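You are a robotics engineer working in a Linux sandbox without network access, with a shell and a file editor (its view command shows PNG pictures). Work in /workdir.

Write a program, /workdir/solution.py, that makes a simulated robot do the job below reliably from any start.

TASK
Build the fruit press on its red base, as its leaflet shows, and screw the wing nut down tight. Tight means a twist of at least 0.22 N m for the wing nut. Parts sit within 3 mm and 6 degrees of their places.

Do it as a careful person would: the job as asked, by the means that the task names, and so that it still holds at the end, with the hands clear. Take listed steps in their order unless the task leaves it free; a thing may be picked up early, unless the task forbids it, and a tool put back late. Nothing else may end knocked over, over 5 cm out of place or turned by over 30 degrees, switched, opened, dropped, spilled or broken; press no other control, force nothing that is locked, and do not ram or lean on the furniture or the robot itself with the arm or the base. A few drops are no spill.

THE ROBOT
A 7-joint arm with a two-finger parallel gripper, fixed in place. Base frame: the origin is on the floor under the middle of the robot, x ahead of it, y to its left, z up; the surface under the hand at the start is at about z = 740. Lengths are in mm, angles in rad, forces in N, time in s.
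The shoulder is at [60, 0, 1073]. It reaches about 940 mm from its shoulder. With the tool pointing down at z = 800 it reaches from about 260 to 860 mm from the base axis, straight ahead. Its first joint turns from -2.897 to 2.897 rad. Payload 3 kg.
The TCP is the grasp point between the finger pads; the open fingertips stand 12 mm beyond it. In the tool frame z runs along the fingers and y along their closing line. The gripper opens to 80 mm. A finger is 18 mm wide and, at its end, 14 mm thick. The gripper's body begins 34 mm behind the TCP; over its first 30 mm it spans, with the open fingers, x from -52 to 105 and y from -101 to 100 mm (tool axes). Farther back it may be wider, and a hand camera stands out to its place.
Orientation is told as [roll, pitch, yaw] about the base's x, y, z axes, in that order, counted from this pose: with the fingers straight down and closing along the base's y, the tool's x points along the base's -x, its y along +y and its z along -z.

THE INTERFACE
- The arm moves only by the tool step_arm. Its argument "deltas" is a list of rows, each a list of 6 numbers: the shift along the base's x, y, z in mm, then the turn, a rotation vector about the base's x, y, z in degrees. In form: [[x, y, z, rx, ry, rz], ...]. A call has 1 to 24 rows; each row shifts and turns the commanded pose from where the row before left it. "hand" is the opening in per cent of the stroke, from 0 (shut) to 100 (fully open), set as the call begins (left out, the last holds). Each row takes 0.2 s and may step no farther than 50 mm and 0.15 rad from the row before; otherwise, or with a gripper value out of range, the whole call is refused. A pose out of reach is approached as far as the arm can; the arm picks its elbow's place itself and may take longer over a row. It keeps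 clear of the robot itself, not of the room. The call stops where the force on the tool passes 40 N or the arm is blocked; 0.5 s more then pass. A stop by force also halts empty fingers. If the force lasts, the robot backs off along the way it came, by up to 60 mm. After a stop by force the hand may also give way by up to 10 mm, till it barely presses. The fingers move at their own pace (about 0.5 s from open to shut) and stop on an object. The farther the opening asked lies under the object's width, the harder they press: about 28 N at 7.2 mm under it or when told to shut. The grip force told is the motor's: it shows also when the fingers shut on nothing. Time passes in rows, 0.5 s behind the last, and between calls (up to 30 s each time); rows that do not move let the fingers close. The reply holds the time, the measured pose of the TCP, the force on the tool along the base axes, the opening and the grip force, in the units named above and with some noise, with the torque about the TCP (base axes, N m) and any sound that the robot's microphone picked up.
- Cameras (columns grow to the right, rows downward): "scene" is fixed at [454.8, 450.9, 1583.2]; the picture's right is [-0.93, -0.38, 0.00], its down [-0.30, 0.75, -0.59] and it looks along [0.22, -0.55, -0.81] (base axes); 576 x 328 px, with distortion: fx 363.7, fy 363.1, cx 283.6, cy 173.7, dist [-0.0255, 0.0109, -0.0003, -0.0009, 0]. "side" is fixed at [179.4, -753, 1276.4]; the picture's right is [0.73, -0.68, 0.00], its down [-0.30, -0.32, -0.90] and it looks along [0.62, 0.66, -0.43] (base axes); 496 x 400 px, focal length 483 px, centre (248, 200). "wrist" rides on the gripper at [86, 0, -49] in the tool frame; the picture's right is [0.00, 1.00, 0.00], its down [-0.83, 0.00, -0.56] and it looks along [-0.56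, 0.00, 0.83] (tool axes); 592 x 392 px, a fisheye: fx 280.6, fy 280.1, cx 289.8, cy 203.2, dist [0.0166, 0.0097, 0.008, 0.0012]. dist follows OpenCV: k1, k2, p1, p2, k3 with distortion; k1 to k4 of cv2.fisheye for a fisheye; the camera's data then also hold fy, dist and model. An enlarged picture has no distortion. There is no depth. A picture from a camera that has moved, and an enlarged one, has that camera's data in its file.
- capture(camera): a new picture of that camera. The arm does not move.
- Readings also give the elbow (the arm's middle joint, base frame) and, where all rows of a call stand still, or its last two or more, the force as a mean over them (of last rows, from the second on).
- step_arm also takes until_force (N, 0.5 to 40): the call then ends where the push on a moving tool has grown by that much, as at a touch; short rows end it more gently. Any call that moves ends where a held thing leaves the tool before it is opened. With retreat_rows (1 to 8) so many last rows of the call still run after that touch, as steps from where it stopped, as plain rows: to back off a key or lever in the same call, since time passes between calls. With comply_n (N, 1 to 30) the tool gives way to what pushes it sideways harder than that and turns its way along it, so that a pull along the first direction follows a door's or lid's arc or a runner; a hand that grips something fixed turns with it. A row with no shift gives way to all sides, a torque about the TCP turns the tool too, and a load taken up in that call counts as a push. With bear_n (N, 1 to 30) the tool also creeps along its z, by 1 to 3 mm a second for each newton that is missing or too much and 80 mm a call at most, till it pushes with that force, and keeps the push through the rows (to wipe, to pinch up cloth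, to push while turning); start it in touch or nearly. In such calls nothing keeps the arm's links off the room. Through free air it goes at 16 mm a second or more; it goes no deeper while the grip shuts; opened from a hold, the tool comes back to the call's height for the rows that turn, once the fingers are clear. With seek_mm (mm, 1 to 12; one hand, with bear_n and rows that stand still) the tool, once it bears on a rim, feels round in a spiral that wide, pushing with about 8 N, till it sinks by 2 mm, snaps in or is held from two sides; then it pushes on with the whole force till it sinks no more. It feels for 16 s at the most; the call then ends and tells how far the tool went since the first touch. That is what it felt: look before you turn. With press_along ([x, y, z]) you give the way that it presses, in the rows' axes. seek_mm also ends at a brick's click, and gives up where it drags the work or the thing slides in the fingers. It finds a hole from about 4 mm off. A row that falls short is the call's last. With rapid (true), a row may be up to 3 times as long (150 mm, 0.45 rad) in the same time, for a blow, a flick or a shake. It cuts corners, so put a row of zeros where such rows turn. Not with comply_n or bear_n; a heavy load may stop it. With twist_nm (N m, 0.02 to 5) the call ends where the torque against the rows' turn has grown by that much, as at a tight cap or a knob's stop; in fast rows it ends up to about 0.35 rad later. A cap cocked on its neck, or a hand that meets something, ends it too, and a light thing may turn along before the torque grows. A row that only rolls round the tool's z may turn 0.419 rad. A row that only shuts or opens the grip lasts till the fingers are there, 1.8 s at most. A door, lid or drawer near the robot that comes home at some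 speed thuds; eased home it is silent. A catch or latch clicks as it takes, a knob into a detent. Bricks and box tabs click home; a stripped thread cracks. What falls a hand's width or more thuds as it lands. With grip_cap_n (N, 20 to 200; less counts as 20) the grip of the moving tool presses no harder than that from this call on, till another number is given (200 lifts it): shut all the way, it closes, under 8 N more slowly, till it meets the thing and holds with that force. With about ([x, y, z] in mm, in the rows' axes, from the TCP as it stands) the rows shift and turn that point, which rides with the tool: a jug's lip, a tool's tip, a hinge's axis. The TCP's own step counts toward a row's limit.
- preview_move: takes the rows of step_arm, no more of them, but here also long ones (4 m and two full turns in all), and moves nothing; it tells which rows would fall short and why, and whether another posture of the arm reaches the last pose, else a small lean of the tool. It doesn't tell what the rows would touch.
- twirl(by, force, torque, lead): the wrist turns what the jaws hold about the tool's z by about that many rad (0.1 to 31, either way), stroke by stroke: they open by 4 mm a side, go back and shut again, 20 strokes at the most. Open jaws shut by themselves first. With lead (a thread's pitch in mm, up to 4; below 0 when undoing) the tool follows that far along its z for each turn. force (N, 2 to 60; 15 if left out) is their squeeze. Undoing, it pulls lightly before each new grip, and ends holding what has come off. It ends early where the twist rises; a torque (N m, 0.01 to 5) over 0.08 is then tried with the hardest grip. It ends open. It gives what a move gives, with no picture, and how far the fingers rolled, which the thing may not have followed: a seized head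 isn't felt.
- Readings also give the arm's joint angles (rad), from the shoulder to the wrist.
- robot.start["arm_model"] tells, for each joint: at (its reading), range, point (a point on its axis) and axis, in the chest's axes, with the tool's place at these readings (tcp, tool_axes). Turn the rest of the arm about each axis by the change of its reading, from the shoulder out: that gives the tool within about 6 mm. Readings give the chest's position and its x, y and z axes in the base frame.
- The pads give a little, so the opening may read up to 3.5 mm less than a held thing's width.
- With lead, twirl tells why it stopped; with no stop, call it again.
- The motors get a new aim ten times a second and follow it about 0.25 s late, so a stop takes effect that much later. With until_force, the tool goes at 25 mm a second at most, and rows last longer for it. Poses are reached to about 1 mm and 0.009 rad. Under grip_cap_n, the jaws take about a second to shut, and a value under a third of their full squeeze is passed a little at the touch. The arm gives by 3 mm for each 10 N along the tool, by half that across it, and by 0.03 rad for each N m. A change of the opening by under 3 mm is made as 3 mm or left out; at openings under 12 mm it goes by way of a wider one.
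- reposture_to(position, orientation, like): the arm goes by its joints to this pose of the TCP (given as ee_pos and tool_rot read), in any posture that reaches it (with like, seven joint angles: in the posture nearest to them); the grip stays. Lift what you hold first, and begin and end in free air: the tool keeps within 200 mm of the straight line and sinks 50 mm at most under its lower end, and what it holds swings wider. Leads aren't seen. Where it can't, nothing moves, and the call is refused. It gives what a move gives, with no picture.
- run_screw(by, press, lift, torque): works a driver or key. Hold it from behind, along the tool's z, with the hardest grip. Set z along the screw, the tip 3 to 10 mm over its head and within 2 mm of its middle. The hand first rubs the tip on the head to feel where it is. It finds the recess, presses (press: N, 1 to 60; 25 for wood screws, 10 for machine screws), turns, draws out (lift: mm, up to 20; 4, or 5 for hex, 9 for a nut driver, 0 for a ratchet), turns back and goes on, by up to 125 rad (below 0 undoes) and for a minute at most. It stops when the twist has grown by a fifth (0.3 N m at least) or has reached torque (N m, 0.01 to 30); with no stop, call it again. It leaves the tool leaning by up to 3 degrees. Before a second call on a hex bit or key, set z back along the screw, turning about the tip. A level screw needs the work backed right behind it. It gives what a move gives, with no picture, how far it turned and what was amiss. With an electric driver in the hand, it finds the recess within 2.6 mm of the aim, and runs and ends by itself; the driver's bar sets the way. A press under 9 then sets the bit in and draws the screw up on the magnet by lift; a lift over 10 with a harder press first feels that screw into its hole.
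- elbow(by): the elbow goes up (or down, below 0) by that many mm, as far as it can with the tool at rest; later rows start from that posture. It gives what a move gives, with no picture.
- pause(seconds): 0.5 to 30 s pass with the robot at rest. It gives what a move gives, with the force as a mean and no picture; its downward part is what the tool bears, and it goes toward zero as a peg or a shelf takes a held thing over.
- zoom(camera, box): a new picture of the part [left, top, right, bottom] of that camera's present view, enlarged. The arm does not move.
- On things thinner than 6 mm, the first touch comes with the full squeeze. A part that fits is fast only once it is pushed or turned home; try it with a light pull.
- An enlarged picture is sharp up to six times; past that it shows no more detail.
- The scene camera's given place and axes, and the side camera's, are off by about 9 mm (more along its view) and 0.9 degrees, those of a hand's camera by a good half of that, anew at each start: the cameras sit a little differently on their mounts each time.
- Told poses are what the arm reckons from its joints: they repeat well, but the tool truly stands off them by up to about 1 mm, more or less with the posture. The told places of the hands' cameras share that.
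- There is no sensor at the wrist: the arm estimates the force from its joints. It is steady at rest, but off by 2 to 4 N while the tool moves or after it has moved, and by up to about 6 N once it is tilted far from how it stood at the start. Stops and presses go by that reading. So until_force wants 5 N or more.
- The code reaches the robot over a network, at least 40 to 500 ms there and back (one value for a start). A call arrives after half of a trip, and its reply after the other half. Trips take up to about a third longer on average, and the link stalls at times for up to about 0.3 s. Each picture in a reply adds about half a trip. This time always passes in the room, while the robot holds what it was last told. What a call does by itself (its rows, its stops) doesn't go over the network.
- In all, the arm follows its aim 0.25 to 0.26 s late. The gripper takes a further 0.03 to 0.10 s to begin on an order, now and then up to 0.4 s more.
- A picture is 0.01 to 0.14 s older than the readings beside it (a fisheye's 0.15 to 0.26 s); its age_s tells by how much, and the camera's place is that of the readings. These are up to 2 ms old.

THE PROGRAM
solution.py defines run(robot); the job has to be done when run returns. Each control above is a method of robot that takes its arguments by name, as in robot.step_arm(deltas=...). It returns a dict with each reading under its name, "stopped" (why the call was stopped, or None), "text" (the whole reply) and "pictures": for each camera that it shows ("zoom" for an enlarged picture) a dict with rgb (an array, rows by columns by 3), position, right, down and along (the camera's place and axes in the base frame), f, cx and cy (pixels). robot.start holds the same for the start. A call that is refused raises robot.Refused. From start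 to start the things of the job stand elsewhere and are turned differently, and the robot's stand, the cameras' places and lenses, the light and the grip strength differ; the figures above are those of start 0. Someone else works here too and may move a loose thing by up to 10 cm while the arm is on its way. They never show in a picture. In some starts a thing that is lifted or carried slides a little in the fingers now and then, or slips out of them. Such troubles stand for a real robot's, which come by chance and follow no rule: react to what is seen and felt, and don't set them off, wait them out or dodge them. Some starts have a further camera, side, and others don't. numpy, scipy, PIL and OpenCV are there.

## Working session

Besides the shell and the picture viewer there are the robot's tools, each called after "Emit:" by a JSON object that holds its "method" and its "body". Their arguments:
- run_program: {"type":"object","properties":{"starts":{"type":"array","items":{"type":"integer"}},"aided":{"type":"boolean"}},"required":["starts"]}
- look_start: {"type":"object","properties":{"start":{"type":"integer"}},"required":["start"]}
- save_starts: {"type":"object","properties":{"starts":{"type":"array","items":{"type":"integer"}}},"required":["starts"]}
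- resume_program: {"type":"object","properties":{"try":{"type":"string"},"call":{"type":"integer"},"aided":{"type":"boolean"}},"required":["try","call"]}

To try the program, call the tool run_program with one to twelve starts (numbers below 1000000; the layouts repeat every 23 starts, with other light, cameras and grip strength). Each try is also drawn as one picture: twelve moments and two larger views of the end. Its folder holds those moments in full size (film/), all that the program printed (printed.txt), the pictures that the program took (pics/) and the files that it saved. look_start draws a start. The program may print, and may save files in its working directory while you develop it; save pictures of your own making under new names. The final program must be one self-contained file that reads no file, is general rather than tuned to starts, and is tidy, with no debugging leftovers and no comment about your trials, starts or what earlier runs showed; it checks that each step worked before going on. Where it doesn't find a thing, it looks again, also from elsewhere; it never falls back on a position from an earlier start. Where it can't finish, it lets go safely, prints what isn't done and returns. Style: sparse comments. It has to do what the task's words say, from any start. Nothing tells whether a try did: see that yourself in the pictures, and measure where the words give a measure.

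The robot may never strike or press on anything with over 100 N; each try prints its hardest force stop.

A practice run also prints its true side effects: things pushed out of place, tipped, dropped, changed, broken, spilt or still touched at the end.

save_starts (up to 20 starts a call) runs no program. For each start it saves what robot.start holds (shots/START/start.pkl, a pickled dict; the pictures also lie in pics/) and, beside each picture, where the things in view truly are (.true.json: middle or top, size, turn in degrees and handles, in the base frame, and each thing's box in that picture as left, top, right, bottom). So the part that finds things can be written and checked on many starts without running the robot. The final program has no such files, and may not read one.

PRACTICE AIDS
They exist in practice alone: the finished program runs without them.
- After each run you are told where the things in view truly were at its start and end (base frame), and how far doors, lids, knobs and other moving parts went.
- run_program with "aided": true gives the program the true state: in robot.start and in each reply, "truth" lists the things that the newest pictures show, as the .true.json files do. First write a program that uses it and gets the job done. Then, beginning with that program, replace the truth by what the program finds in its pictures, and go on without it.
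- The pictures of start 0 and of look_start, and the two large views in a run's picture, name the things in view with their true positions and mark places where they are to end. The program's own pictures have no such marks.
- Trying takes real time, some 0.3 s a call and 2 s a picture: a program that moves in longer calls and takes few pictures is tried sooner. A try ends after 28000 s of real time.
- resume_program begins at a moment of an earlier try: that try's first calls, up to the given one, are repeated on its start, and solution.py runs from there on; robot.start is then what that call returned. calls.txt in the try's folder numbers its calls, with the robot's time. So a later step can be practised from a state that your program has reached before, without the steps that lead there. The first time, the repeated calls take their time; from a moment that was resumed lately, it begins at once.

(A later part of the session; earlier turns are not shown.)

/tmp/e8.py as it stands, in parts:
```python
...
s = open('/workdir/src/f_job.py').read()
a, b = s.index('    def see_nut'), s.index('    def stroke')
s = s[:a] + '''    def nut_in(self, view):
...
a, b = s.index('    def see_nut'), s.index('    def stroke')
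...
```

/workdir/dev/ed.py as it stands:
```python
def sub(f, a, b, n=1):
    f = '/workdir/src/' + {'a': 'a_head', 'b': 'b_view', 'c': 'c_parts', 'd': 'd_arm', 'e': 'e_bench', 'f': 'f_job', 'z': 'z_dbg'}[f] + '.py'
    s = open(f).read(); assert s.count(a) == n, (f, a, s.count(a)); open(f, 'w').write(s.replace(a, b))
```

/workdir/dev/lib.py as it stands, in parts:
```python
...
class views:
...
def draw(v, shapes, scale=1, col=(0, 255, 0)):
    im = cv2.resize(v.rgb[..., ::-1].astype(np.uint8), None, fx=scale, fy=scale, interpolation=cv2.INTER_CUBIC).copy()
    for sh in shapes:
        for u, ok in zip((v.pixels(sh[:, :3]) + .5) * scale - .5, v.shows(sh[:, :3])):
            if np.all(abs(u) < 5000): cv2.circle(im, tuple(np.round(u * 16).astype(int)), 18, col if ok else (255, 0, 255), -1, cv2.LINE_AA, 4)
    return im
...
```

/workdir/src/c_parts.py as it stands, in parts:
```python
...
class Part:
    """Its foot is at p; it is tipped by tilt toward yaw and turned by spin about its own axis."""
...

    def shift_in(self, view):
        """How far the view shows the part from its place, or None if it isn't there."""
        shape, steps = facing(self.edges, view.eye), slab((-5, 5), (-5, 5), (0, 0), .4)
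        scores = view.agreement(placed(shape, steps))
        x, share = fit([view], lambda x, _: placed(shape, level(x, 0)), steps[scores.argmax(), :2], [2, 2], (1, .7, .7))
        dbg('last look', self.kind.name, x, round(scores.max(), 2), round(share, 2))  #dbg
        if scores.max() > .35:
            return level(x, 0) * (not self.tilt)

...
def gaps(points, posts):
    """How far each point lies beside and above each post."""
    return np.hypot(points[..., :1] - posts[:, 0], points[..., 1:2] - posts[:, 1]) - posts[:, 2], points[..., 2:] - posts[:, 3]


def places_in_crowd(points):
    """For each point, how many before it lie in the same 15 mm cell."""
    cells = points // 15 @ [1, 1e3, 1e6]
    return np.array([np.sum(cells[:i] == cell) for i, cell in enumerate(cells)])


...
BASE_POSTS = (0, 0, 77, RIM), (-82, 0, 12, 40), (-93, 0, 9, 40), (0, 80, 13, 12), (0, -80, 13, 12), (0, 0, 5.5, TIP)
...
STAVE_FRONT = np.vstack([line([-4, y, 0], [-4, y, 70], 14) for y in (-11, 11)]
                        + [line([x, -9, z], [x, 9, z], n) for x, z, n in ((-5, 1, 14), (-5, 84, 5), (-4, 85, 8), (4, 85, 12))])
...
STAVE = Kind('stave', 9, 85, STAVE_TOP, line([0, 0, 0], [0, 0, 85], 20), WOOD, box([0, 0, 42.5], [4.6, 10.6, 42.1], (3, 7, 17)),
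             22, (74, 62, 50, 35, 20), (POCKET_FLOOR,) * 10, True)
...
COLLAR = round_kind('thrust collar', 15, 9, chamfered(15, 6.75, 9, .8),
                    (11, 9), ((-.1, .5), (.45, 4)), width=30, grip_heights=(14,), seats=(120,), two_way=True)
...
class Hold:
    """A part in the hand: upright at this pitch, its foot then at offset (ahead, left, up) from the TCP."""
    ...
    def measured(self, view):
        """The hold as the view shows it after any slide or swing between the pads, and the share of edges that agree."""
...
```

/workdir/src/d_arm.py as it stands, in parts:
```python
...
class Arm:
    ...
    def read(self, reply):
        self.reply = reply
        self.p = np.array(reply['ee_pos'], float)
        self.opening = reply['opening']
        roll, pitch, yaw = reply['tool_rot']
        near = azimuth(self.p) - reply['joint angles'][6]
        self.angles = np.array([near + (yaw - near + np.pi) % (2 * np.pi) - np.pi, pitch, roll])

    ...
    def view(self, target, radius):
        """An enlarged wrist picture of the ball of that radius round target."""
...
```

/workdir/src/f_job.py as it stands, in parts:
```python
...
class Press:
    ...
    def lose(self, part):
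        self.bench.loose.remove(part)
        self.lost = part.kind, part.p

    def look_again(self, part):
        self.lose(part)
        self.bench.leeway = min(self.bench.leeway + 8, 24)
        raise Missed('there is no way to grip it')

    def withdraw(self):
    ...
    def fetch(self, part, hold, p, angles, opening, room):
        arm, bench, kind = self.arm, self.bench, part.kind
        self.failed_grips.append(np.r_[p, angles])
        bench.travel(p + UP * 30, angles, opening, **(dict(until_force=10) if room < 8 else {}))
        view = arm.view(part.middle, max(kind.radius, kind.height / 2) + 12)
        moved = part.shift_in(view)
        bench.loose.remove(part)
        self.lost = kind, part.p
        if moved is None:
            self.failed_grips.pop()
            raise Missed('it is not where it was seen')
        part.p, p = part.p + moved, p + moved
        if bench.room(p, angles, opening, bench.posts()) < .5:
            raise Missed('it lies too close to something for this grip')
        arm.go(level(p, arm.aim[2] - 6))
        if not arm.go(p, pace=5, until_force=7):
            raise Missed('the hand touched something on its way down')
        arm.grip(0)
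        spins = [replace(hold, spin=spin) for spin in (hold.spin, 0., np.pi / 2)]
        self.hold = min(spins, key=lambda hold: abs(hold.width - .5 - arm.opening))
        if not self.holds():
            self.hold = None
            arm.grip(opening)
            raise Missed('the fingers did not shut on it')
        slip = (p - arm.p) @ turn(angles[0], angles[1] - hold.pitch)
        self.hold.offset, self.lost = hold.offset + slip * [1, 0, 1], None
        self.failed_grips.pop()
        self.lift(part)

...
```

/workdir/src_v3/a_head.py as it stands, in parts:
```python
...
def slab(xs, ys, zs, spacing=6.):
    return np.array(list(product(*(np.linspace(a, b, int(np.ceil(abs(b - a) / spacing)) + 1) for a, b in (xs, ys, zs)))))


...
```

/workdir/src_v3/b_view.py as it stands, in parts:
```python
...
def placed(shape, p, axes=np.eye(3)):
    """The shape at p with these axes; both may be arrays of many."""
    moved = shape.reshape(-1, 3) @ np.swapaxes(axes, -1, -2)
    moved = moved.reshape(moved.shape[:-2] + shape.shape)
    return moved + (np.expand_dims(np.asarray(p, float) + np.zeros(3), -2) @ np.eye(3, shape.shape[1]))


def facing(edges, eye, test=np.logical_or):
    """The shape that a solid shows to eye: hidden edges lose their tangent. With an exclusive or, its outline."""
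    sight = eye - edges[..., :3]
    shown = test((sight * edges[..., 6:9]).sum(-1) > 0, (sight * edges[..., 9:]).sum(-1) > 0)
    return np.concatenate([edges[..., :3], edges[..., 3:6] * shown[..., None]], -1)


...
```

```bash
cd /workdir; cat dev/lib.py; grep -v preview runs/044_start38/log.txt | grep "last look\|found\|MISSED\|grip \|drag" | grep -v "last look \[" | cut -c1-170; sed -n 1,205p src/b_view.py
```

```text
import glob, pickle, json, sys, time
for _n in sorted(glob.glob('/workdir/src/[a-%s]_*.py' % globals().get('UPTO', 'y'))): exec(compile(open(_n).read(), _n, 'exec'))
np.set_printoptions(precision=2, suppress=True, linewidth=220)
sys.path.append('/workdir'); from mont import mont
class views:
    def __init__(self, run):
        self.L = pickle.load(open(run + '/views.pkl', 'rb')); self.F = sorted(glob.glob(run + '/pics/*_zoom.png'), key=lambda f: int(f.split('/')[-1].split('_')[0]))
    def __len__(self): return min(len(self.L), len(self.F))
    def __getitem__(self, i):
        if isinstance(i, slice): return [self[k] for k in range(*i.indices(len(self)))]
        d, f = self.L[i], self.F[i]
        v = View(dict(d['pic'], rgb=cv2.imread(f)[..., ::-1]), d['tcp'], d['opening'], d['mount']); v.d = d; v.file = f
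        return v
def truth(s):
    out = []
    for f in glob.glob('/workdir/shots/%d/pics/*.true.json' % s):
        for t in json.load(open(f))['things']:
            if not any(t['centre'] == o['centre'] for o in out): out.append(t)
    return out
def draw(v, shapes, scale=1, col=(0, 255, 0)):
    im = cv2.resize(v.rgb[..., ::-1].astype(np.uint8), None, fx=scale, fy=scale, interpolation=cv2.INTER_CUBIC).copy()
    for sh in shapes:
        for u, ok in zip((v.pixels(sh[:, :3]) + .5) * scale - .5, v.shows(sh[:, :3])):
            if np.all(abs(u) < 5000): cv2.circle(im, tuple(np.round(u * 16).astype(int)), 18, col if ok else (255, 0, 255), -1, cv2.LINE_AA, 4)
    return im
def dbg(*a): print(*a)
M1 = np.array([-2.85,-0.53,2.92,0.32,0.15,0.22])
def old(png, opening=80, mount=M1):
    d = json.load(open(png[:-4] + '.json')); d['rgb'] = cv2.imread(png)[..., ::-1]
    told = Rotation.from_matrix(np.array([d[k] for k in ('right', 'down', 'along')]).T).as_matrix()
    tcp = np.array(d['position']) - told @ CAMERA_AXES.T @ CAMERA_AT
    return View(d, tcp, opening, np.r_[CAMERA_AXES @ mount[:3], mount[3:]] if CAMFRAME else mount)
CAMFRAME = True
[18 111] grip pressing plate 0.1 [  0.   0. -26.] 0.0 [ 648.46 -100.05  766.04] [-0.52  0.    0.  ] 46 18.27
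[18 111] grip thrust collar 14.7 [ -5.   0. -14.] 0.0 [703.7   40.02 754.04] [0.26 0.   0.  ] 46 1.93
[19 128] last look thrust collar [4.71 3.72] 0.14 0.62
[19 128] MISSED strainer it is not where it was seen
[107 964] found thrust collar [698.45  38.32 740.04] 1.6582841711099068 0.0 0.0 0.6879704073486951
[107 964] grip pressing plate 0.1 [  0.   0. -26.] 0.0 [ 648.46 -100.05  766.04] [-0.52  0.    0.  ] 46 18.27
[107 964] grip thrust collar 16.9 [ -5.    -0.   -16.72] 0.45 [703.37  37.46 756.76] [-0.17  0.45  0.  ] 46 5.97
[108 992] last look thrust collar [-0.28 -0.11] 0.34 0.57
[108 992] MISSED strainer it is not where it was seen
[204 1925] found thrust collar [698.5   38.17 740.04] 0.2968355757308263 0.0 0.0 0.6709319358532349
[204 1925] grip pressing plate 0.1 [  0.   0. -26.] 0.0 [ 648.46 -100.05  766.04] [-0.52  0.    0.  ] 46 18.27
[204 1925] grip thrust collar 18.1 [ -5.    -0.   -16.72] 0.45 [703.38  37.05 756.76] [-0.23  0.45  0.  ] 46 4.81
[205 1953] last look thrust collar [-0.01  0.07] 0.32 0.58
[205 1953] MISSED strainer it is not where it was seen
[297 2821] found thrust collar [698.55  38.38 740.04] 1.4984048407685115 0.0 0.0 0.6882132705238413
[297 2821] grip pressing plate 0.1 [  0.   0. -26.] 0.0 [ 648.46 -100.05  766.04] [-0.52  0.    0.  ] 46 18.27
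[297 2821] grip thrust collar 10.0 [  0.     0.   -14.84] 0.1 [698.55  38.38 754.88] [3.07 0.1  0.  ] 46 1.59
[298 2846] last look thrust collar [-0.13  0.18] 0.85 0.8
[299 2872] grip pressing plate 0.1 [  0.   0. -26.] 0.0 [ 648.46 -100.05  766.04] [-0.52  0.    0.  ] 46 18.27
[299 2872] grip strainer 0.0 [  0.   0. -18.] 0.0 [487.56  45.39 758.04] [0.13 0.   0.  ] 38 12.15
[300 2888] last look strainer [-0.58 -0.14] 0.97 0.93
[332 3308] grip pressing plate 0.1 [  0.   0. -26.] 0.0 [ 648.46 -100.05  766.04] [-0.52  0.    0.  ] 46 20.0
[333 3318] last look pressing plate [ 0.81 -0.05] 0.62 0.89
[335 3350] grip top hoop 0.0 [  0.  -46.5 -17. ] 0.0 [488.66 285.4  757.04] [0.52 0.   0.  ] 36 20.0
[336 3357] last look top hoop [ 4.89 -4.4 ] 0.07 0.19
[336 3357] MISSED top hoop it is not where it was seen
[344 3438] found top hoop [445.02 298.45 740.04] -2.618703173661371 0.0 0.0 0.7483295670405765
[344 3438] grip top hoop 0.1 [  0.   46.5 -17. ] 0.0 [477.87 265.55 757.04] [0.78 0.   0.  ] 36 20.0
[345 3476] last look top hoop [ 0.38 -0.8 ] 0.83 0.69
[347 3506] grip pressing block 0.0 [  0.   0. -19.] 0.0 [ 523.46 -165.15  759.04] [-0.25  0.    0.  ] 64 20.0
[348 3514] last look pressing block [-1.06 -0.68] 0.86 0.79
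[350 3546] grip pressing block 0.3 [  0.   0. -19.] 0.0 [ 623.   -366.53  759.04] [-1.31  0.    0.  ] 64 20.0
[351 3554] last look pressing block [-1.55 -1.97] 0.75 0.75
[353 3586] grip thrust collar 0.0 [  0.   0. -14.] 0.0 [ 445.29 -329.72  754.04] [-0.71  0.    0.  ] 46 20.0
[354 3594] last look thrust collar [-0.07 -0.29] 0.73 0.8
[356 3626] grip wing nut 0.0 [  0.   0. -17.] 0.0 [516.31 380.   757.04] [0.73 0.   0.  ] 41 20.0
[357 3632] last look wing nut [ 0.27 -0.98] 0.49 0.71
# ---------------------------------------------------------------- pictures
# A shape is an array of edge points, each row a place and a tangent. A solid's edges also
# have the normals of the two faces that meet there.

def circle(radius, z, count=None):
    a = np.linspace(0, 2 * np.pi, count or int(16 + radius), endpoint=False)
    return np.c_[radius * np.cos(a), radius * np.sin(a), 0 * a + z, -np.sin(a), np.cos(a), 0 * a]


def line(a, b, count):
    a, b = np.array(a, float), np.array(b, float)
    return np.c_[np.linspace(a, b, count + 2)[1:-1], np.tile((b - a) / np.linalg.norm(b - a), (count, 1))]


def oblong(x, y, z, counts=(3, 5)):
    corners = np.array([[-x, -y, z], [x, -y, z], [x, y, z], [-x, y, z]])
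    return np.vstack([line(corners[i - 1], corners[i], counts[1 - i % 2]) for i in range(4)])


def lathe(*corners):
    """A round solid's edges; a corner is its radius, its z and the way its two faces look, in degrees outward from up."""
    edges = []
    for radius, z, *faces in corners:
        edge = circle(radius, z)
        edges.append(np.hstack([edge] + [edge[:, :3] * [1, 1, 0] * np.sin(a) / radius + UP * np.cos(a) for a in np.radians(faces)]))
    return np.vstack(edges)


def box(middle, half, counts):
    edges = []
    for k, a, b in product(range(3), (-1, 1), (-1, 1)):
        end, one, other = np.roll(np.diag([1, a, b]), k, axis=1)
        edge = line(middle + (one + other - end) * half, middle + (one + other + end) * half, counts[k])
        edges.append(np.c_[edge, np.tile(np.r_[one, other], (counts[k], 1))])
    return np.vstack(edges)


def placed(shape, p, axes=np.eye(3)):
    """The shape at p with these axes; both may be arrays of many."""
    moved = shape.reshape(-1, 3) @ np.swapaxes(axes, -1, -2)
    moved = moved.reshape(moved.shape[:-2] + shape.shape)
    return moved + (np.expand_dims(np.asarray(p, float) + np.zeros(3), -2) @ np.eye(3, shape.shape[1]))


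def facing(edges, eye, test=np.logical_or):
    """The shape that a solid shows to eye: hidden edges lose their tangent. With an exclusive or, its outline."""
    sight = eye - edges[..., :3]
    shown = test((sight * edges[..., 6:9]).sum(-1) > 0, (sight * edges[..., 9:]).sum(-1) > 0)
    return np.concatenate([edges[..., :3], edges[..., 3:6] * shown[..., None]], -1)


def sample(image, pixels, border=cv2.BORDER_REPLICATE):
    return cv2.remap(image, pixels.astype(np.float32), None, cv2.INTER_LINEAR, borderMode=border)


def grain(image, blur, noise):
    """The directions of an image's edges, as complex numbers of twice their angle."""
    image = cv2.GaussianBlur(image, (0, 0), blur)
    slope = cv2.Sobel(image, -1, 1, 0) / 8 + 1j * cv2.Sobel(image, -1, 0, 1) / 8
    return (-(slope ** 2).sum(2) / ((np.abs(slope) ** 2).sum(2) + noise)).astype(np.complex64)


class View:
    """An enlarged wrist picture; mount corrects the camera's place (mm) and turn (0.01 rad) on the hand."""

    def __init__(self, picture, tcp, opening, mount):
        self.rgb = picture['rgb'].astype(np.float32)
        self.soft = cv2.GaussianBlur(np.sqrt(self.rgb * 255), (0, 0), .8)
        self.f = picture['f']
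        self.middle = np.array([picture['cx'], picture['cy']]) - .5
        self.told = Rotation.from_matrix(np.array([picture[k] for k in ('right', 'down', 'along')]).T).as_matrix()
        self.tcp, self.tool, self.opening = tcp, self.told @ CAMERA_AXES.T, opening
        self.remount(mount)

    def remount(self, mount):
        self.axes = self.told @ Rotation.from_rotvec(mount[3:] / 100).as_matrix()
        self.eye = self.tcp + self.tool @ (CAMERA_AT + mount[:3])

    def pixels(self, points):
        q = (points - self.eye) @ self.axes
        return self.f * q[..., :2] / np.maximum(q[..., 2:], 1e-3) + self.middle

    def shows(self, points):
        """Which points lie in the picture and not behind the hand."""
        u = self.pixels(points)
        inside = ((u > 3) & (u < np.array(self.rgb.shape[1::-1]) - 4)).all(-1)
        eye, ends = (self.eye - self.tcp) @ self.tool, (points - self.tcp) @ self.tool
        x, y, z = np.moveaxis(eye + (ends - eye) * ((eye[0] - 9) / np.maximum(eye[0] - ends[..., :1], 1e-3)), -1, 0)
        beside = np.abs(y) - self.opening / 2
        return inside & ~((ends[..., 0] < 9) & ((z < -30) | (z < 14) & (beside > -2) & (beside < 24)))

    def visible(self, shape):
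        return self.shows(shape[..., :3]) & shape[..., 3:].any(-1)

    def colours(self, points):
        """For each row of points the middling tint against the picture's grey: log(red / green), log(green / blue)."""
        everywhere, here = (-np.diff(np.log(rgb + 4)) for rgb in (self.rgb[::6, ::6], sample(self.rgb, self.pixels(points))))
        grey = np.vstack([everywhere[np.abs(everywhere).max(-1) < .22], [0, 0]])
        return np.median(here, 1) - np.median(grey, 0)

    def edges(self, shape, reach):
        """For each edge point the likeliest picture edge within reach pixels, its normal, and whether there is one."""
        u = self.pixels(shape[:, :3])
        along = self.pixels(shape[:, :3] + shape[:, 3:] * .05) - u
        along /= np.linalg.norm(along, axis=1, keepdims=True) + 1e-9
        normal = along[:, ::-1] * [1, -1]
        offsets = np.arange(-reach - 2, reach + 2.01, .5)
        across = u[:, None] + normal[:, None] * offsets[:, None]
        profile = np.mean([sample(self.soft, across + along[:, None] * k) for k in (-1.5, 0, 1.5)], 0)
        slope = np.linalg.norm(profile[:, 2:] - profile[:, :-2], axis=2)
        peak = (slope[:, 1:-1] >= slope[:, 2:]) & (slope[:, 1:-1] > slope[:, :-2])
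        best = (peak * np.sqrt(slope[:, 1:-1]) * np.exp(-(offsets[2:-2] / reach) ** 2)).argmax(1)
        rows = np.arange(len(u))
        a, b, c = (slope[rows, best + i] for i in range(3))
        off = offsets[best + 2] + .25 * (a - c) / np.minimum(a - 2 * b + c, -1e-6)
        return u + normal * off[:, None], normal, peak[rows, best] & (b > 1.5) & self.visible(shape)

    @cached_property
    def directions(self):
        field = grain(self.soft, 1.2, 3)
        return np.dstack([field.real, field.imag])

    def agreement(self, shapes):
        """For each of many shapes, how well the picture's edges run along it, up to 1."""
        u = self.pixels(shapes[..., :3])
        along = (self.pixels(shapes[..., :3] + shapes[..., 3:] * .05) - u) @ [1, -1j]
        seen = sample(self.directions, u, cv2.BORDER_CONSTANT) @ [1, 1j]
        return (seen * along ** 2 / (np.abs(along) ** 2 + 1e-9)).real.sum(-1) / np.maximum((along != 0).sum(-1), 1)

    @cached_property
    def strokes(self):
        """The picture's straight pieces of edge, each as the two lines of sight to its ends."""
        found = [cv2.createLineSegmentDetector().detect(self.soft[..., c].astype(np.uint8))[0] for c in (0, 2)]
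        ends = np.vstack([np.zeros((0, 2, 2))] + [lines.reshape(-1, 2, 2) for lines in found if lines is not None])
        ends = ends[np.linalg.norm(ends[:, 0] - ends[:, 1], axis=1) > 9]
        return np.dstack([(ends - self.middle) / self.f, np.ones((len(ends), 2))]) @ self.axes.T

    def search(self, shape, centre, half, yaws, count):
        """The best places of an upright shape on the level of centre, as (score, place, yaw)."""
        cell = 1.5 if half > 60 else 1.
        margin, n = int(np.hypot(*shape[:, :2].T).max() / cell) + 2, int(half / cell)
        steps = np.arange(-n - margin, n + margin + 1) * cell
        grid = np.dstack(np.meshgrid(steps, steps) + (np.zeros((len(steps),) * 2),)) + centre
        grains = {z: grain(sample(self.soft, self.pixels(grid + UP * z)), .6, 20) * self.shows(grid + UP * z)
                  for z in np.unique(shape[:, 2])}
        scores = np.zeros((len(yaws), 2 * n + 1, 2 * n + 1), np.float32)
        for score, yaw in zip(scores, yaws):
            for x, y, z, tx, ty, _ in placed(shape, 0, turn(yaw)):
                i, j = margin + round(y / cell), margin + round(x / cell)
                window = grains[min(grains, key=lambda k: abs(k - z))][i:i + 2 * n + 1, j:j + 2 * n + 1]
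                score += (window * np.complex64((tx - 1j * ty) ** 2 / len(shape))).real
        best = scores.max(0)
        peaks = np.argwhere((best == cv2.dilate(best, np.ones((9, 9)))) & (best > .1))
        peaks = sorted(peaks, key=lambda at: -best[tuple(at)])[:count]
        return [(best[i, j], grid[i + margin, j + margin], yaws[scores[:, i, j].argmax()]) for i, j in peaks]


def in_batches(work, *arrays):
    return np.concatenate([np.zeros(0)] + [work(*(array[i:i + 2000] for array in arrays)) for i in range(0, len(arrays[0]), 2000)])


def ridges(views, low, high):
    """The straight pieces of edge between two corners of space on which the views agree: middle, direction, length."""
    best = {}
    for a, b in permutations(views, 2):
        planes = np.cross(b.strokes[:, 0], b.strokes[:, 1])
        depths = (planes @ (b.eye - a.eye))[:, None, None] / (np.einsum('ikx,jx->jik', a.strokes, planes) + 1e-12)
        ends = a.eye + depths[..., None] * a.strokes
        inside = ((ends > low) & (ends < high)).all((2, 3))
        start, way = ends[inside][:, 0], np.diff(ends[inside], axis=1)[:, 0]
        lengths = np.linalg.norm(way, axis=1)
        along = way / lengths[:, None]
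        shapes = np.stack([np.c_[start + way * k / 6, along] for k in range(1, 6)], 1)
        scores = in_batches(lambda some: np.sort([view.agreement(some) for view in views], 0)[1:].mean(0), shapes)
        for stroke, score, *ridge in zip(np.nonzero(inside)[1], scores, start + way / 2, along, lengths):
            if score > best.get((a, stroke), [.6])[0]:
                best[a, stroke] = score, ridge
    return [ridge for _, ridge in best.values()]


def fit(views, model, start, spread, reaches=(3, 1.5, 1, 1)):
    """Moves the numbers of model(numbers, view) till its edges lie on the pictures' edges; reaches are in mm.

    Returns the numbers and the share of the visible edge points that found their edge.
    """
    x = start = np.array(start, float)
    for reach in reaches:
        found, shown = [], 0
        for view in views:
            shape = model(x, view)
            scale = view.f / ((shape[:, :3].mean(0) - view.eye) @ view.axes[:, 2])
            found.append(view.edges(shape, np.clip(reach * scale, 2, 40)) + (np.clip(scale, 1.5, 4),))
            shown += view.visible(shape).sum()

        def misses(x):
            gaps = [((view.pixels(model(x, view)[:, :3]) - u) * normal).sum(1)[ok] / scale
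                    for view, (u, normal, ok, scale) in zip(views, found)]
            return np.concatenate(gaps)

        def costs(x, soft=max(.25, reach / 5)):
            gaps = misses(x) / soft
            return np.r_[np.sign(gaps) * np.sqrt(np.log1p(gaps ** 2)), (x - start) / spread]

        x = least_squares(costs, x, x_scale=spread, max_nfev=8).x
    return x, (np.abs(misses(x)) < .5).sum() / max(shown, shape[:, 3:].any(1).sum() / 3)
```

```bash
cd /workdir; cat > /tmp/v1.py <<'EOF'
exec(open('/workdir/dev/lib.py').read())
V = views('/workdir/runs/044_start38')
part = Part(COLLAR, np.array([698.5, 38.3, 740.04]))
ims = []
for i in (19, 108, 205, 298, 24, 25, 26, 27):
    v = V[i]
    im = draw(v, [facing(part.edges, v.eye)[facing(part.edges, v.eye)[:, 3:].any(1)]])
    ims.append(cv2.resize(im, (380, 380)))
cv2.imwrite('/tmp/m.png', np.vstack([np.hstack(ims[:4]), np.hstack(ims[4:])]))
EOF
python3 /tmp/v1.py
```

```text
(no output)
```

View /tmp/m.png

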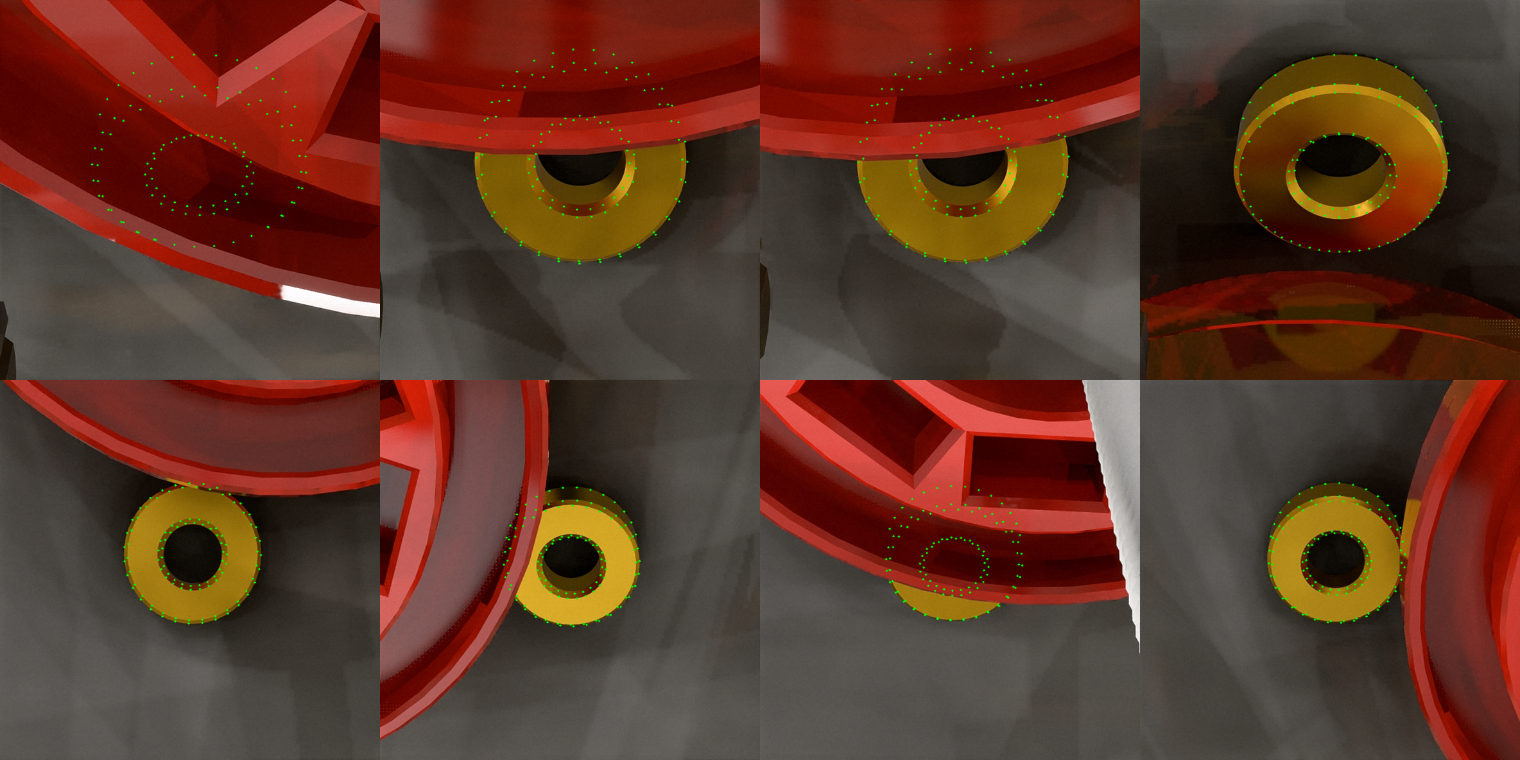

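```bash
cd /workdir; cat > /tmp/e2.py <<'EOF'
exec(open('/workdir/dev/ed.py').read())
sub('c', '''    def shift_in(self, view):
        """How far the view shows the part from its place, or None if it isn't there."""
        shape, steps = facing(self.edges, view.eye), slab((-5, 5), (-5, 5), (0, 0), .4)
''', '''    def shift_in(self, view, posts):
        """How far the view shows the part from its place, or None if it isn't there; zero if the posts hide it."""
        shape, steps = facing(self.edges, view.eye), slab((-5, 5), (-5, 5), (0, 0), .4)
        shape = shape[shape[:, 3:].any(1)]
        hidden = screened(shape[:, :3], view.eye, posts)
        if hidden.mean() > .7:
            return np.zeros(3)
        shape = shape[~hidden]
''')
sub('c', '''def places_in_crowd(points):''', '''def screened(points, eye, posts):
    """Which points the posts hide from eye."""
    sights = points + (eye - points) * np.linspace(.04, .8, 20)[:, None, None]
    return (np.maximum(*gaps(sights, posts)) < 0).any((0, 2))


def places_in_crowd(points):''')
sub('f', '''        moved = part.shift_in(view)
        bench.loose.remove(part)
        self.lost = kind, part.p
        if moved is None:
''', '''        self.lose(part)
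        moved = part.shift_in(view, bench.posts())
        if moved is None:
''')
EOF
python3 /tmp/e2.py; cat > /tmp/v2.py <<'EOF'
exec(open('/workdir/dev/lib.py').read())
V = views('/workdir/runs/044_start38')
part = Part(COLLAR, np.array([698.9, 38.7, 740.04]))
x = np.array([610.07, 49.97, 740.04])
posts = np.array([(*(x + [a, l, 0])[:2], r, 740.04 + t) for a, l, r, t in BASE_POSTS])
for i in (19, 108, 205, 298):
    v = V[i]; s = facing(part.edges, v.eye); s = s[s[:, 3:].any(1)]
    print(i, screened(s[:, :3], v.eye, posts).mean(), part.shift_in(v, posts))
EOF
python3 /tmp/v2.py
for s in 46 37; do echo == $s; grep -v preview runs/044_start$s/log.txt | grep -B5 -A6 "MISSED" | cut -c1-200; done
```

```text
19 1.0 [0. 0. 0.]
last look thrust collar [-0.63 -0.56] 0.67 0.57
108 0.5714285714285714 [-0.63 -0.56  0.  ]
last look thrust collar [-0.4  -0.46] 0.7 0.62
205 0.576271186440678 [-0.4  -0.46  0.  ]
last look thrust collar [-0.47 -0.15] 0.82 0.78
298 0.0 [-0.47 -0.15  0.  ]
== 46
[43 475] release [ 721.9 -127.5  867.3] 6.6 of 7.3
[43 475]   ! 486.2 [ 721.9 -128.   867.1] ['heard: thud']
[44 490] seat stave 0.28
[45 496] seat stave 0.29
[46 503] seat stave 0.38
[46 503] MISSED stave 7 it does not show in its place
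[54 558] examined stave [ 621.5  -156.53  745.19] [([621.1, -156.4, 744.6], 1.55, 0.83), ([621.1, -156.4, 744.6], 1.55, 0.83), ([621.3, -156.5, 745.9], 1.56, 0.72)]
[54 558] found stave [ 591.71 -187.04  743.78] 0.8063053572219975 1.5518990090291276 3.095942163780935 0.8321808654138279
[54 558] stave [814.51 195.06 745.06] [-0.04  0.    0.  ] pocket 3.77 0.63
[54 558] grip stave 26.2 [ 11.9    0.   -75.89] -0.99 [ 597.87 -180.62  755.85] [-2.34  0.6   0.  ] 38.43 18.51
[55 579] last look stave [ 0.54 -0.04] 0.93 0.83
[55 579] set down [ 569.88 -199.95  814.74] [-1.94 -0.99  0.  ] 0.0
--
[69 822] held pressing plate [-0.33  0.    0.43] 0.3 deg 0.93
[69 822] release [ 759.4 -100.   868.9] 58.5 of 58.4
[70 840] seat pressing plate 0.61
[70 840] grip top hoop 0.0 [ -0.   46.5 -17. ] 0.0 [619.52 -49.45 756.36] [-0.05  0.    0.  ] 36 20.0
[71 846] last look top hoop [-0.14 -0.13] 0.81 0.71
[71 846] MISSED top hoop it slipped out of the fingers
[75 881] unwind [1.475, -0.801, -1.452, 2.044, -0.78, 1.292, -0.894]
[75 881] repostured [ 475.8   -59.6  1139.7    -0.14    0.     -0.  ] [-0.279, -0.436, 0.12, 2.337, 0.051, 1.241, -0.049]
[79 940] examined top hoop [610.84 -56.65 745.86] [([610.5, -56.7, 745.9], 0.01, 0.77), ([610.7, -56.6, 746.1], 0.01, 0.76), ([610.5, -56.6, 747.0], 0.04, 0.75)]
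[79 940] found top hoop [610.52 -56.72 739.36] -4.362626217038021 0.0 0.0 0.7661198957682209
[79 940] grip top hoop 0.0 [  0.   46.5 -17. ] 0.0 [ 602.48 -102.52  756.36] [-0.17  0.    0.  ] 36 20.0
[80 978] last look top hoop [0.72 0.65] 0.79 0.74
[80 978] MISSED top hoop it slipped out of the fingers
[88 1065] examined top hoop [609.66 -58.67 745.86] [([609.8, -57.9, 745.5], 0.01, 0.78), ([609.4, -58.7, 746.0], 0.01, 0.76), ([609.8, -57.9, 748.0], 0.06, 0.68)]
[88 1065] found top hoop [609.81 -57.81 739.36] 1.2673317793871177 0.0 0.0 0.7754917032072389
[88 1065] grip top hoop 0.0 [ -0.   46.5 -17. ] 0.0 [ 607.87 -104.27  756.36] [-0.04  0.    0.  ] 36 20.0
[89 1103] last look top hoop [-0.26  0.17] 0.81 0.74
[90 1121] held top hoop [0.09 0.   0.09] 0.1 deg 0.76
[90 1121] release [ 753.  -146.5  869.8] 0.5 of 0.7
[91 1137] seat top hoop 0.94
[91 1137] grip pressing block 0.0 [  0.   0. -19.] 0.0 [ 657.02 -314.01  758.36] [-0.52  0.    0.  ] 64 20.0
[92 1143] last look pressing block [-1.05  2.  ] 0.72 0.64
[92 1143] MISSED pressing block 1 it slipped out of the fingers
[100 1222] examined pressing block [ 657.76 -313.22  751.36] [([656.3, -312.0, 752.0], 0.0, 0.74), ([656.3, -312.0, 752.0], 0.0, 0.73), ([656.3, -312.0, 752.1], 0.0, 0.73)]
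[100 1222] found pressing block [ 656.25 -311.94  739.36] 4.606362945802941 0.0 0.0 0.7413362733660933
[100 1222] grip pressing block 0.0 [  0.   0. -19.] 0.0 [ 656.25 -311.94  758.36] [-0.37  0.    0.  ] 64 20.0
[101 1245] last look pressing block [0.01 0.17] 0.78 0.67
[102 1262] held pressing block [-0.42  0.    0.51] 0.3 deg 0.95
[102 1262] release [ 760.  -100.1  872.1] 47.8 of 47.3
[103 1278] seat pressing block 0.8
[103 1278] grip pressing block 0.0 [  0.   0. -19.] 0.0 [ 690.13 -456.18  758.36] [-0.52  0.    0.  ] 64 20.0
[104 1285] last look pressing block [-1.63  1.13] 0.73 0.7
[104 1285] MISSED pressing block 2 it slipped out of the fingers
[112 1353] examined pressing block [ 633.66 -559.93  751.36] [([631.6, -561.1, 751.6], 0.0, 0.71), ([631.5, -561.1, 751.7], 0.01, 0.71), ([631.7, -561.4, 751.2], 0.01, 0.65)]
[112 1353] found pressing block [ 631.55 -561.09  739.36] -0.0026626571708896485 0.0 0.0 0.7080440016565054
[112 1353] grip pressing block 3.8 [  0.     0.   -19.84] -0.1 [ 631.55 -561.09  759.2 ] [-1.31 -0.1   0.  ] 64 20.0
[113 1375] last look pressing block [0.08 0.19] 0.75 0.71
[114 1393] held pressing block [-0.27  0.    0.21] 0.3 deg 0.84
[114 1393] release [ 760.5 -100.   872.7] 48.3 of 47.6
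== 37
[18 100] rack [814.58  87.29 740.44] 3.106942383817378 0.84528446
[18 100] grip pressing plate 0.2 [  0.   0. -26.] 0.0 [ 622.25 -190.29  766.44] [0.26 0.   0.  ] 46 10.64
[18 100] grip pressing block 0.0 [  0.   0. -19.] 0.0 [589.45 -83.12 759.44] [-0.26  0.    0.  ] 64 11.42
[18 100] grip strainer 0.2 [  0.   0. -18.] 0.0 [631.67   4.41 758.44] [-0.39  0.    0.  ] 38 12.0
[19 107] last look strainer [4.81 0.22] 0.07 0.25
[19 107] MISSED strainer it is not where it was seen
[27 175] examined strainer [688.14  54.18 748.44] [([688.2, 53.1, 748.1], 0.0, 0.86), ([688.2, 53.0, 748.1], 0.01, 0.85), ([687.9, 53.3, 747.4], 3.06, 0.42)]
[27 175] found strainer [688.15  53.04 740.44] -0.21405550169623 0.0 0.0 0.8566267044991701
[27 175] grip pressing plate 0.2 [  0.   0. -26.] 0.0 [ 622.25 -190.29  766.44] [0.26 0.   0.  ] 46 10.64
[27 175] grip pressing block 0.0 [  0.   0. -19.] 0.0 [589.45 -83.12 759.44] [-0.26  0.    0.  ] 64 11.42
[27 175] grip strainer 0.3 [  0.   0. -18.] 0.0 [688.15  53.04 758.44] [-0.74  0.    0.  ] 38 12.12
[28 195] last look strainer [ 0.23 -1.29] 0.92 0.85
```

```bash
cd /workdir; grep -v preview runs/044_start46/log.txt | grep -B14 "MISSED stave 7" | cut -c1-200; awk '$1>455 && $1<492' runs/044_start46/moves.txt | sed 's/ elb .*J \[[^]]*\]//' | cut -c1-250
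```

```text
[38 414] seat stave 0.84
[38 414] stave [857.31 117.21 745.06] [-0.04 -0.1   0.  ] pocket 2.51 -0.63
[39 420] last look [0.83 0.04 0.  ] 0.82
[40 437] held stave [-1.1   0.   -2.48] 1.9 deg 0.84
[40 437] release [724.1 -74.  869.3] 4.6 of 6.8
[41 451] seat stave 0.84
[41 451] stave [812.93 157.09 745.06] [-0.04  0.    0.  ] pocket 3.77 0.63
[42 457] last look [ 0.72 -0.12  0.  ] 0.97
[43 475] held stave [ 1.68  0.   -2.62] -16.1 deg 0.84
[43 475] release [ 721.9 -127.5  867.3] 6.6 of 7.3
[43 475]   ! 486.2 [ 721.9 -128.   867.1] ['heard: thud']
[44 490] seat stave 0.28
[45 496] seat stave 0.29
[46 503] seat stave 0.38
[46 503] MISSED stave 7 it does not show in its place
456.0 6 [ 89.9 230.7 -58.    1.    3.5  33.7] {'hand': 32.5} -> [813.9 157.2 870.9] [-0.04  0.   -0.01] F [0.5, -3.4, 3.0] [0.19, 0.03, -0.12] op 25.2 
457.2 1 [0. 0. 0. 0. 0. 0.] {} -> [813.5 157.5 870.4] [-0.04  0.   -0.01] F [0.9, -3.3, 2.2] [0.25, 0.04, -0.15] op 25.2 
459.2 1 [  0.4  -1.  -24.8   0.    0.    0. ] {} -> [813.7 156.5 846. ] [-0.04  0.   -0.01] F [-1.0, -2.5, 0.5] [0.15, -0.18, 0.02] op 25.2 
461.3 5 [ -0.   -0.1 -13.    0.    0.    0. ] {'until_force': 7} -> [813.9 156.7 832.5] [-0.04  0.   -0.01] F [-1.2, -1.8, 2.7] [0.05, -0.15, -0.03] op 25.2 
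462.8 2 [0. 0. 0. 0. 0. 0.] {'hand': 0.0} -> [813.9 156.7 832.8] [-0.04  0.   -0.01] F [-1.3, -1.8, 2.7] [0.04, -0.16, -0.03] op 21.2 
464.6 4 [ 0.  0. 24.  0.  0.  0.] {} -> [813.8 156.5 857.5] [-0.04  0.   -0.01] F [-0.2, -2.4, 2.0] [0.08, -0.04, -0.1] op 21.2 
465.9 2 [ 0.1  0.1 72.8 -0.1  0.   0. ] {} -> [813.8 156.1 929.6] [-0.04  0.   -0.01] F [-1.4, -2.2, 0.4] [0.18, -0.1, 0.03] op 21.2 
467.3 2 [ 0.   0.1 78.9 -0.  -0.   0. ] {} -> [ 813.8  157.3 1008.3] [-0.04  0.   -0.01] F [-1.0, -2.4, -0.3] [0.21, -0.17, -0.11] op 21.2 
470.4 7 [ -90.9 -283.5    0.1    0.3   -0.    38.3] {} -> [ 723.3 -126.1 1008.6] [0.63 0.   0.  ] F [-0.9, -2.2, 0.1] [0.25, -0.17, -0.05] op 21.2 
472.5 2 [ -0.1  -0.2 -67.4   0.   -0.    0. ] {} -> [ 722.8 -127.1  942.3] [0.63 0.   0.  ] F [-0.7, -0.7, 3.2] [-0.07, -0.05, -0.03] op 21.2 
473.7 1 [ 0.   0.  -0.2  0.  -0.   0. ] {} -> [ 722.8 -127.   942. ] [0.62 0.   0.  ] F [-0.5, -0.6, 3.0] [-0.08, -0.04, -0.03] op 21.2 
474.9 1 [0. 0. 0. 0. 0. 0.] {} -> [ 722.8 -127.   942. ] [0.62 0.   0.  ] F [-0.5, -0.6, 3.0] [-0.08, -0.04, -0.03] op 21.2 
477.4 3 [ -1.3  -0.9   2.4   9.5 -13.1   0.1] {} -> [ 721.4 -128.1  943.6] [ 0.63 -0.28  0.  ] F [-0.8, -0.3, 1.1] [-0.1, 0.06, -0.15] op 21.2 
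480.9 2 [  0.    0.  -59.9   0.    0.    0. ] {'until_force': 10} -> [ 722.2 -128.7  883.8] [ 0.63 -0.28  0.  ] F [0.3, -2.0, 2.1] [0.0, 0.33, 0.18] op 21.2 
482.0 1 [-0.1  0.2 -6.   0.   0.   0. ] {} -> [ 721.9 -127.3  878. ] [ 0.63 -0.28  0.  ] F [0.0, -1.2, 0.7] [0.08, 0.06, 0.0] op 21.2 
484.6 4 [ -0.1  -0.1 -11.3   0.    0.    0. ] {'until_force': 7} -> [ 721.9 -127.5  867.3] [ 0.63 -0.28  0.  ] F [-0.9, -1.7, 5.4] [0.02, -0.06, -0.02] op 21.2 
486.2 2 [0. 0. 0. 0. 0. 0.] {'hand': 32.125} -> [ 721.9 -128.   867.1] [ 0.63 -0.29  0.  ] F [0.0, 0.3, 5.1] [-0.1, 0.04, -0.13] op 25.2 ['heard: thud']
487.8 3 [ 0.  0. 16.  0.  0.  0.] {} -> [ 721.3 -127.8  881.4] [ 0.63 -0.29  0.  ] F [0.1, -2.2, 0.2] [0.11, -0.08, -0.18] op 25.2 
489.2 2 [ 0.  0. 48.  0.  0.  0.] {} -> [ 721.3 -127.4  929.7] [ 0.63 -0.29  0.  ] F [-0.5, -2.9, 2.5] [0.21, 0.12, -0.06] op 25.2 
490.4 1 [0. 0. 0. 0. 0. 0.] {} -> [ 721.5 -127.5  929.7] [ 0.63 -0.29  0.  ] F [-0.4, -2.8, 2.5] [0.21, 0.13, -0.07] op 25.2 
```

```bash
cd /workdir; cat > /tmp/v3.py <<'EOF'
exec(open('/workdir/dev/lib.py').read())
V = views('/workdir/runs/044_start46')
v = V[43]
print(v.d['tcp'], v.d['angles'])
h0 = Hold(STAVE, np.array([0, 0, 745.06 - 832.8]), 0.)
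h, share = h0.measured(v)
print(h.offset, h.pitch, share)
ims = [draw(v, [])]
for hh in (h0, h):
    pt = hh.part(v.d['tcp'], v.d['angles'])
    ims.append(draw(v, [placed(STAVE_FRONT, pt.p, pt.axes)]))
ims = [cv2.resize(i, (600, 600)) for i in ims]
cv2.imwrite('/tmp/m.png', np.hstack(ims))
EOF
python3 /tmp/v3.py
```

```text
[ 722.8 -127.   942. ] [0.62 0.   0.  ]
[  1.65   0.   -90.41] -0.28205070790285025 0.835820895522388
```

View /tmp/m.png

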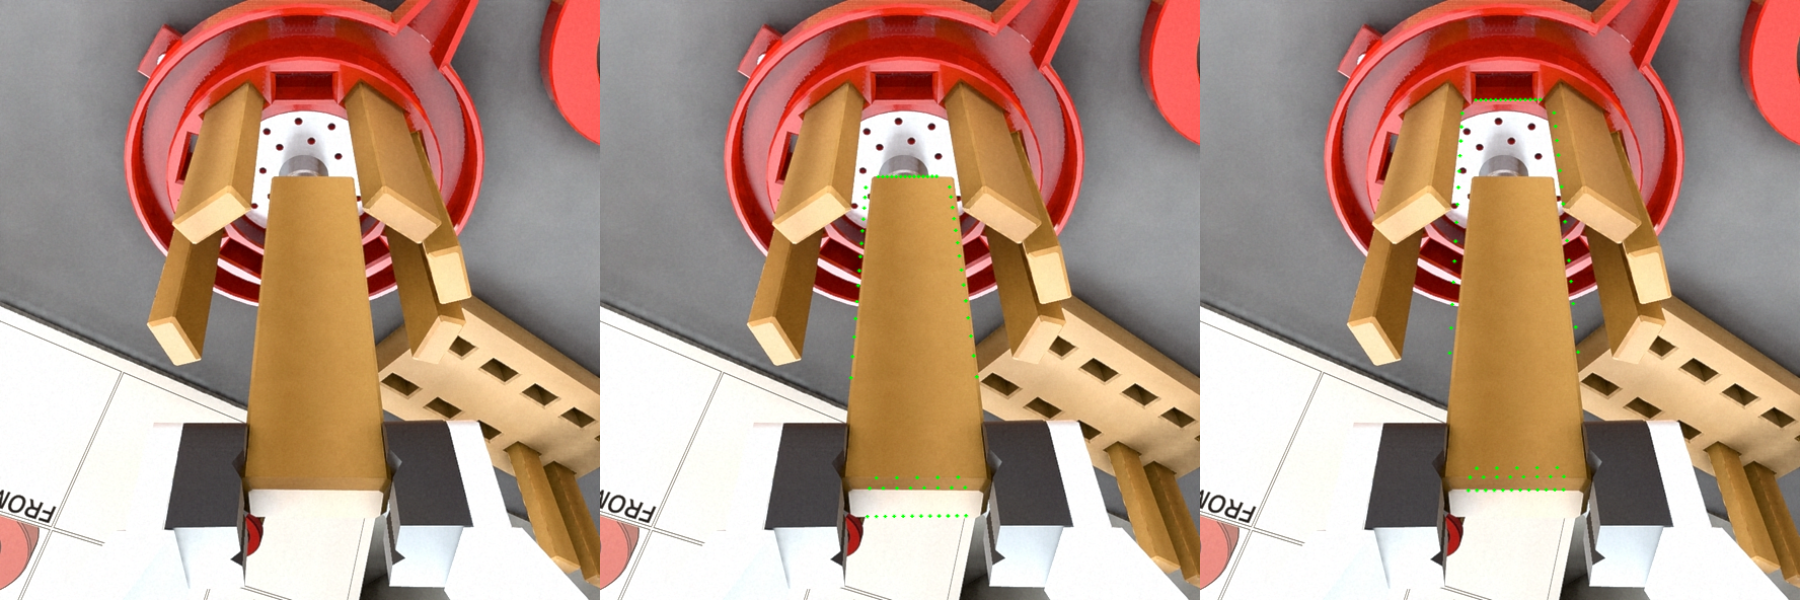

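```bash
cd /workdir; cat > /tmp/v4.py <<'EOF'
exec(open('/workdir/dev/lib.py').read())
V = views('/workdir/runs/044_start46')
_fit = fit
def fit(*a):
    r = _fit(*a); print('   ', np.array(a[2]), '->', r[0], round(r[1], 2)); return r
for i in (43, 40):
    v = V[i]
    h0 = Hold(STAVE, np.array([0, 0, 745.06 - 832.8]), 0. if i == 43 else -.1)
    h, share = h0.measured(v)
    print(h.offset, h.pitch, share)
EOF
python3 /tmp/v4.py; grep -h "held" runs/04[0-4]_*/log.txt | awk '{d=$(NF-2); if (d>3 || d<-3) print}' | cut -c1-100 | head -50; ls dev
```

```text
    [  0.     0.   -87.74   0.  ] -> [ -1.09   0.58 -86.89   0.01] 0.69
    [  3.     0.   -90.74  -0.29] -> [  2.81  -0.46 -90.64  -0.29] 0.79
    [  1.     0.   -90.14  -0.28] -> [  1.65  -0.61 -90.41  -0.28] 0.84
    [  0.     0.   -87.74   0.  ] -> [ -1.1    0.58 -86.89   0.01] 0.69
[  1.65   0.   -90.41] -0.28205070790285025 0.835820895522388
    [  0.     0.   -87.74  -0.1 ] -> [ -0.53   0.45 -86.94  -0.1 ] 0.73
    [  0.     0.   -90.74  -0.06] -> [ -1.19   0.4  -90.15  -0.06] 0.87
    [  1.     0.   -90.74  -0.08] -> [  0.43   0.41 -90.78  -0.08] 0.84
    [  0.     0.   -90.74  -0.07] -> [ -1.17   0.4  -90.16  -0.06] 0.87
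[ -1.17   0.   -90.16] -0.06361800261062243 0.8656716417910447
[166 1796] held wing nut [-0.45  0.    1.9 ] 3.1 deg 0.75
[93 858]   ! 867.5 [548.4  71.7 944. ] ['heard: thud', 'stopped in row 3: the held thing left the to
[70 569]   ! 579.1 [ 607.7   61.3 1003.9] ['heard: thud', 'stopped in row 10: the held thing left th
[129 1071]   ! 1079.0 [ 532.4  -58.4 1008.5] ['heard: thud, thud', 'stopped in row 4: the held thing
[155 1290]   ! 1298.3 [ 668.6  320.5 1007.2] ['heard: thud', 'stopped in row 3: the held thing left 
[235 2003]   ! 2010.9 [548.6 479.6 943.1] ['heard: thud', 'stopped in row 1: the held thing left the
[61 562]   ! 575.5 [ 541.1 -307.   944.3] ['heard: thud', 'stopped in row 19: the held thing left th
[70 624]   ! 637.7 [ 498.8 -337.7  999.4] ['heard: thud', 'stopped in row 9: the held thing left the
[162 1439]   ! 1450.3 [ 472.4 -325.6  944.3] ['heard: thud', 'stopped in row 6: the held thing left 
[43 475] held stave [ 1.68  0.   -2.62] -16.1 deg 0.84
[49 377]   ! 388.8 [ 763.7  -39.3 1009.6] ['heard: thud', 'stopped in row 20: the held thing left th
drops.py
ed.py
exp2_head.py
exp_head.py
fake.py
lib.py
lib0.py
m1.py
m2.py
m3.py
m4.py
m5.py
m6.py
t.py
t1.py
t10.py
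t11.py
t2.py
t3.py
t4.py
t5.py
t6.py
t7.py
t8.py
t_14.py
t_a.py
t_any.py
t_cal.py
t_cramp.py
t_elb.py
t_exam.py
t_hold.py
t_last.py
t_late.py
t_list.py
t_look.py
t_map.py
t_mc.py
t_nut18.py
t_rad.py
t_reach.py
t_seat.py
t_seat2.py
t_seat3.py
t_seenut.py
t_seg.py
t_solve.py
v0.py
x1.npy
x2.npy
x3.npy
x_cal.py
x_drag.py
x_drop.py
x_far.py
x_nut.py
x_prev.py
x_slip.py
x_wrist.py
```

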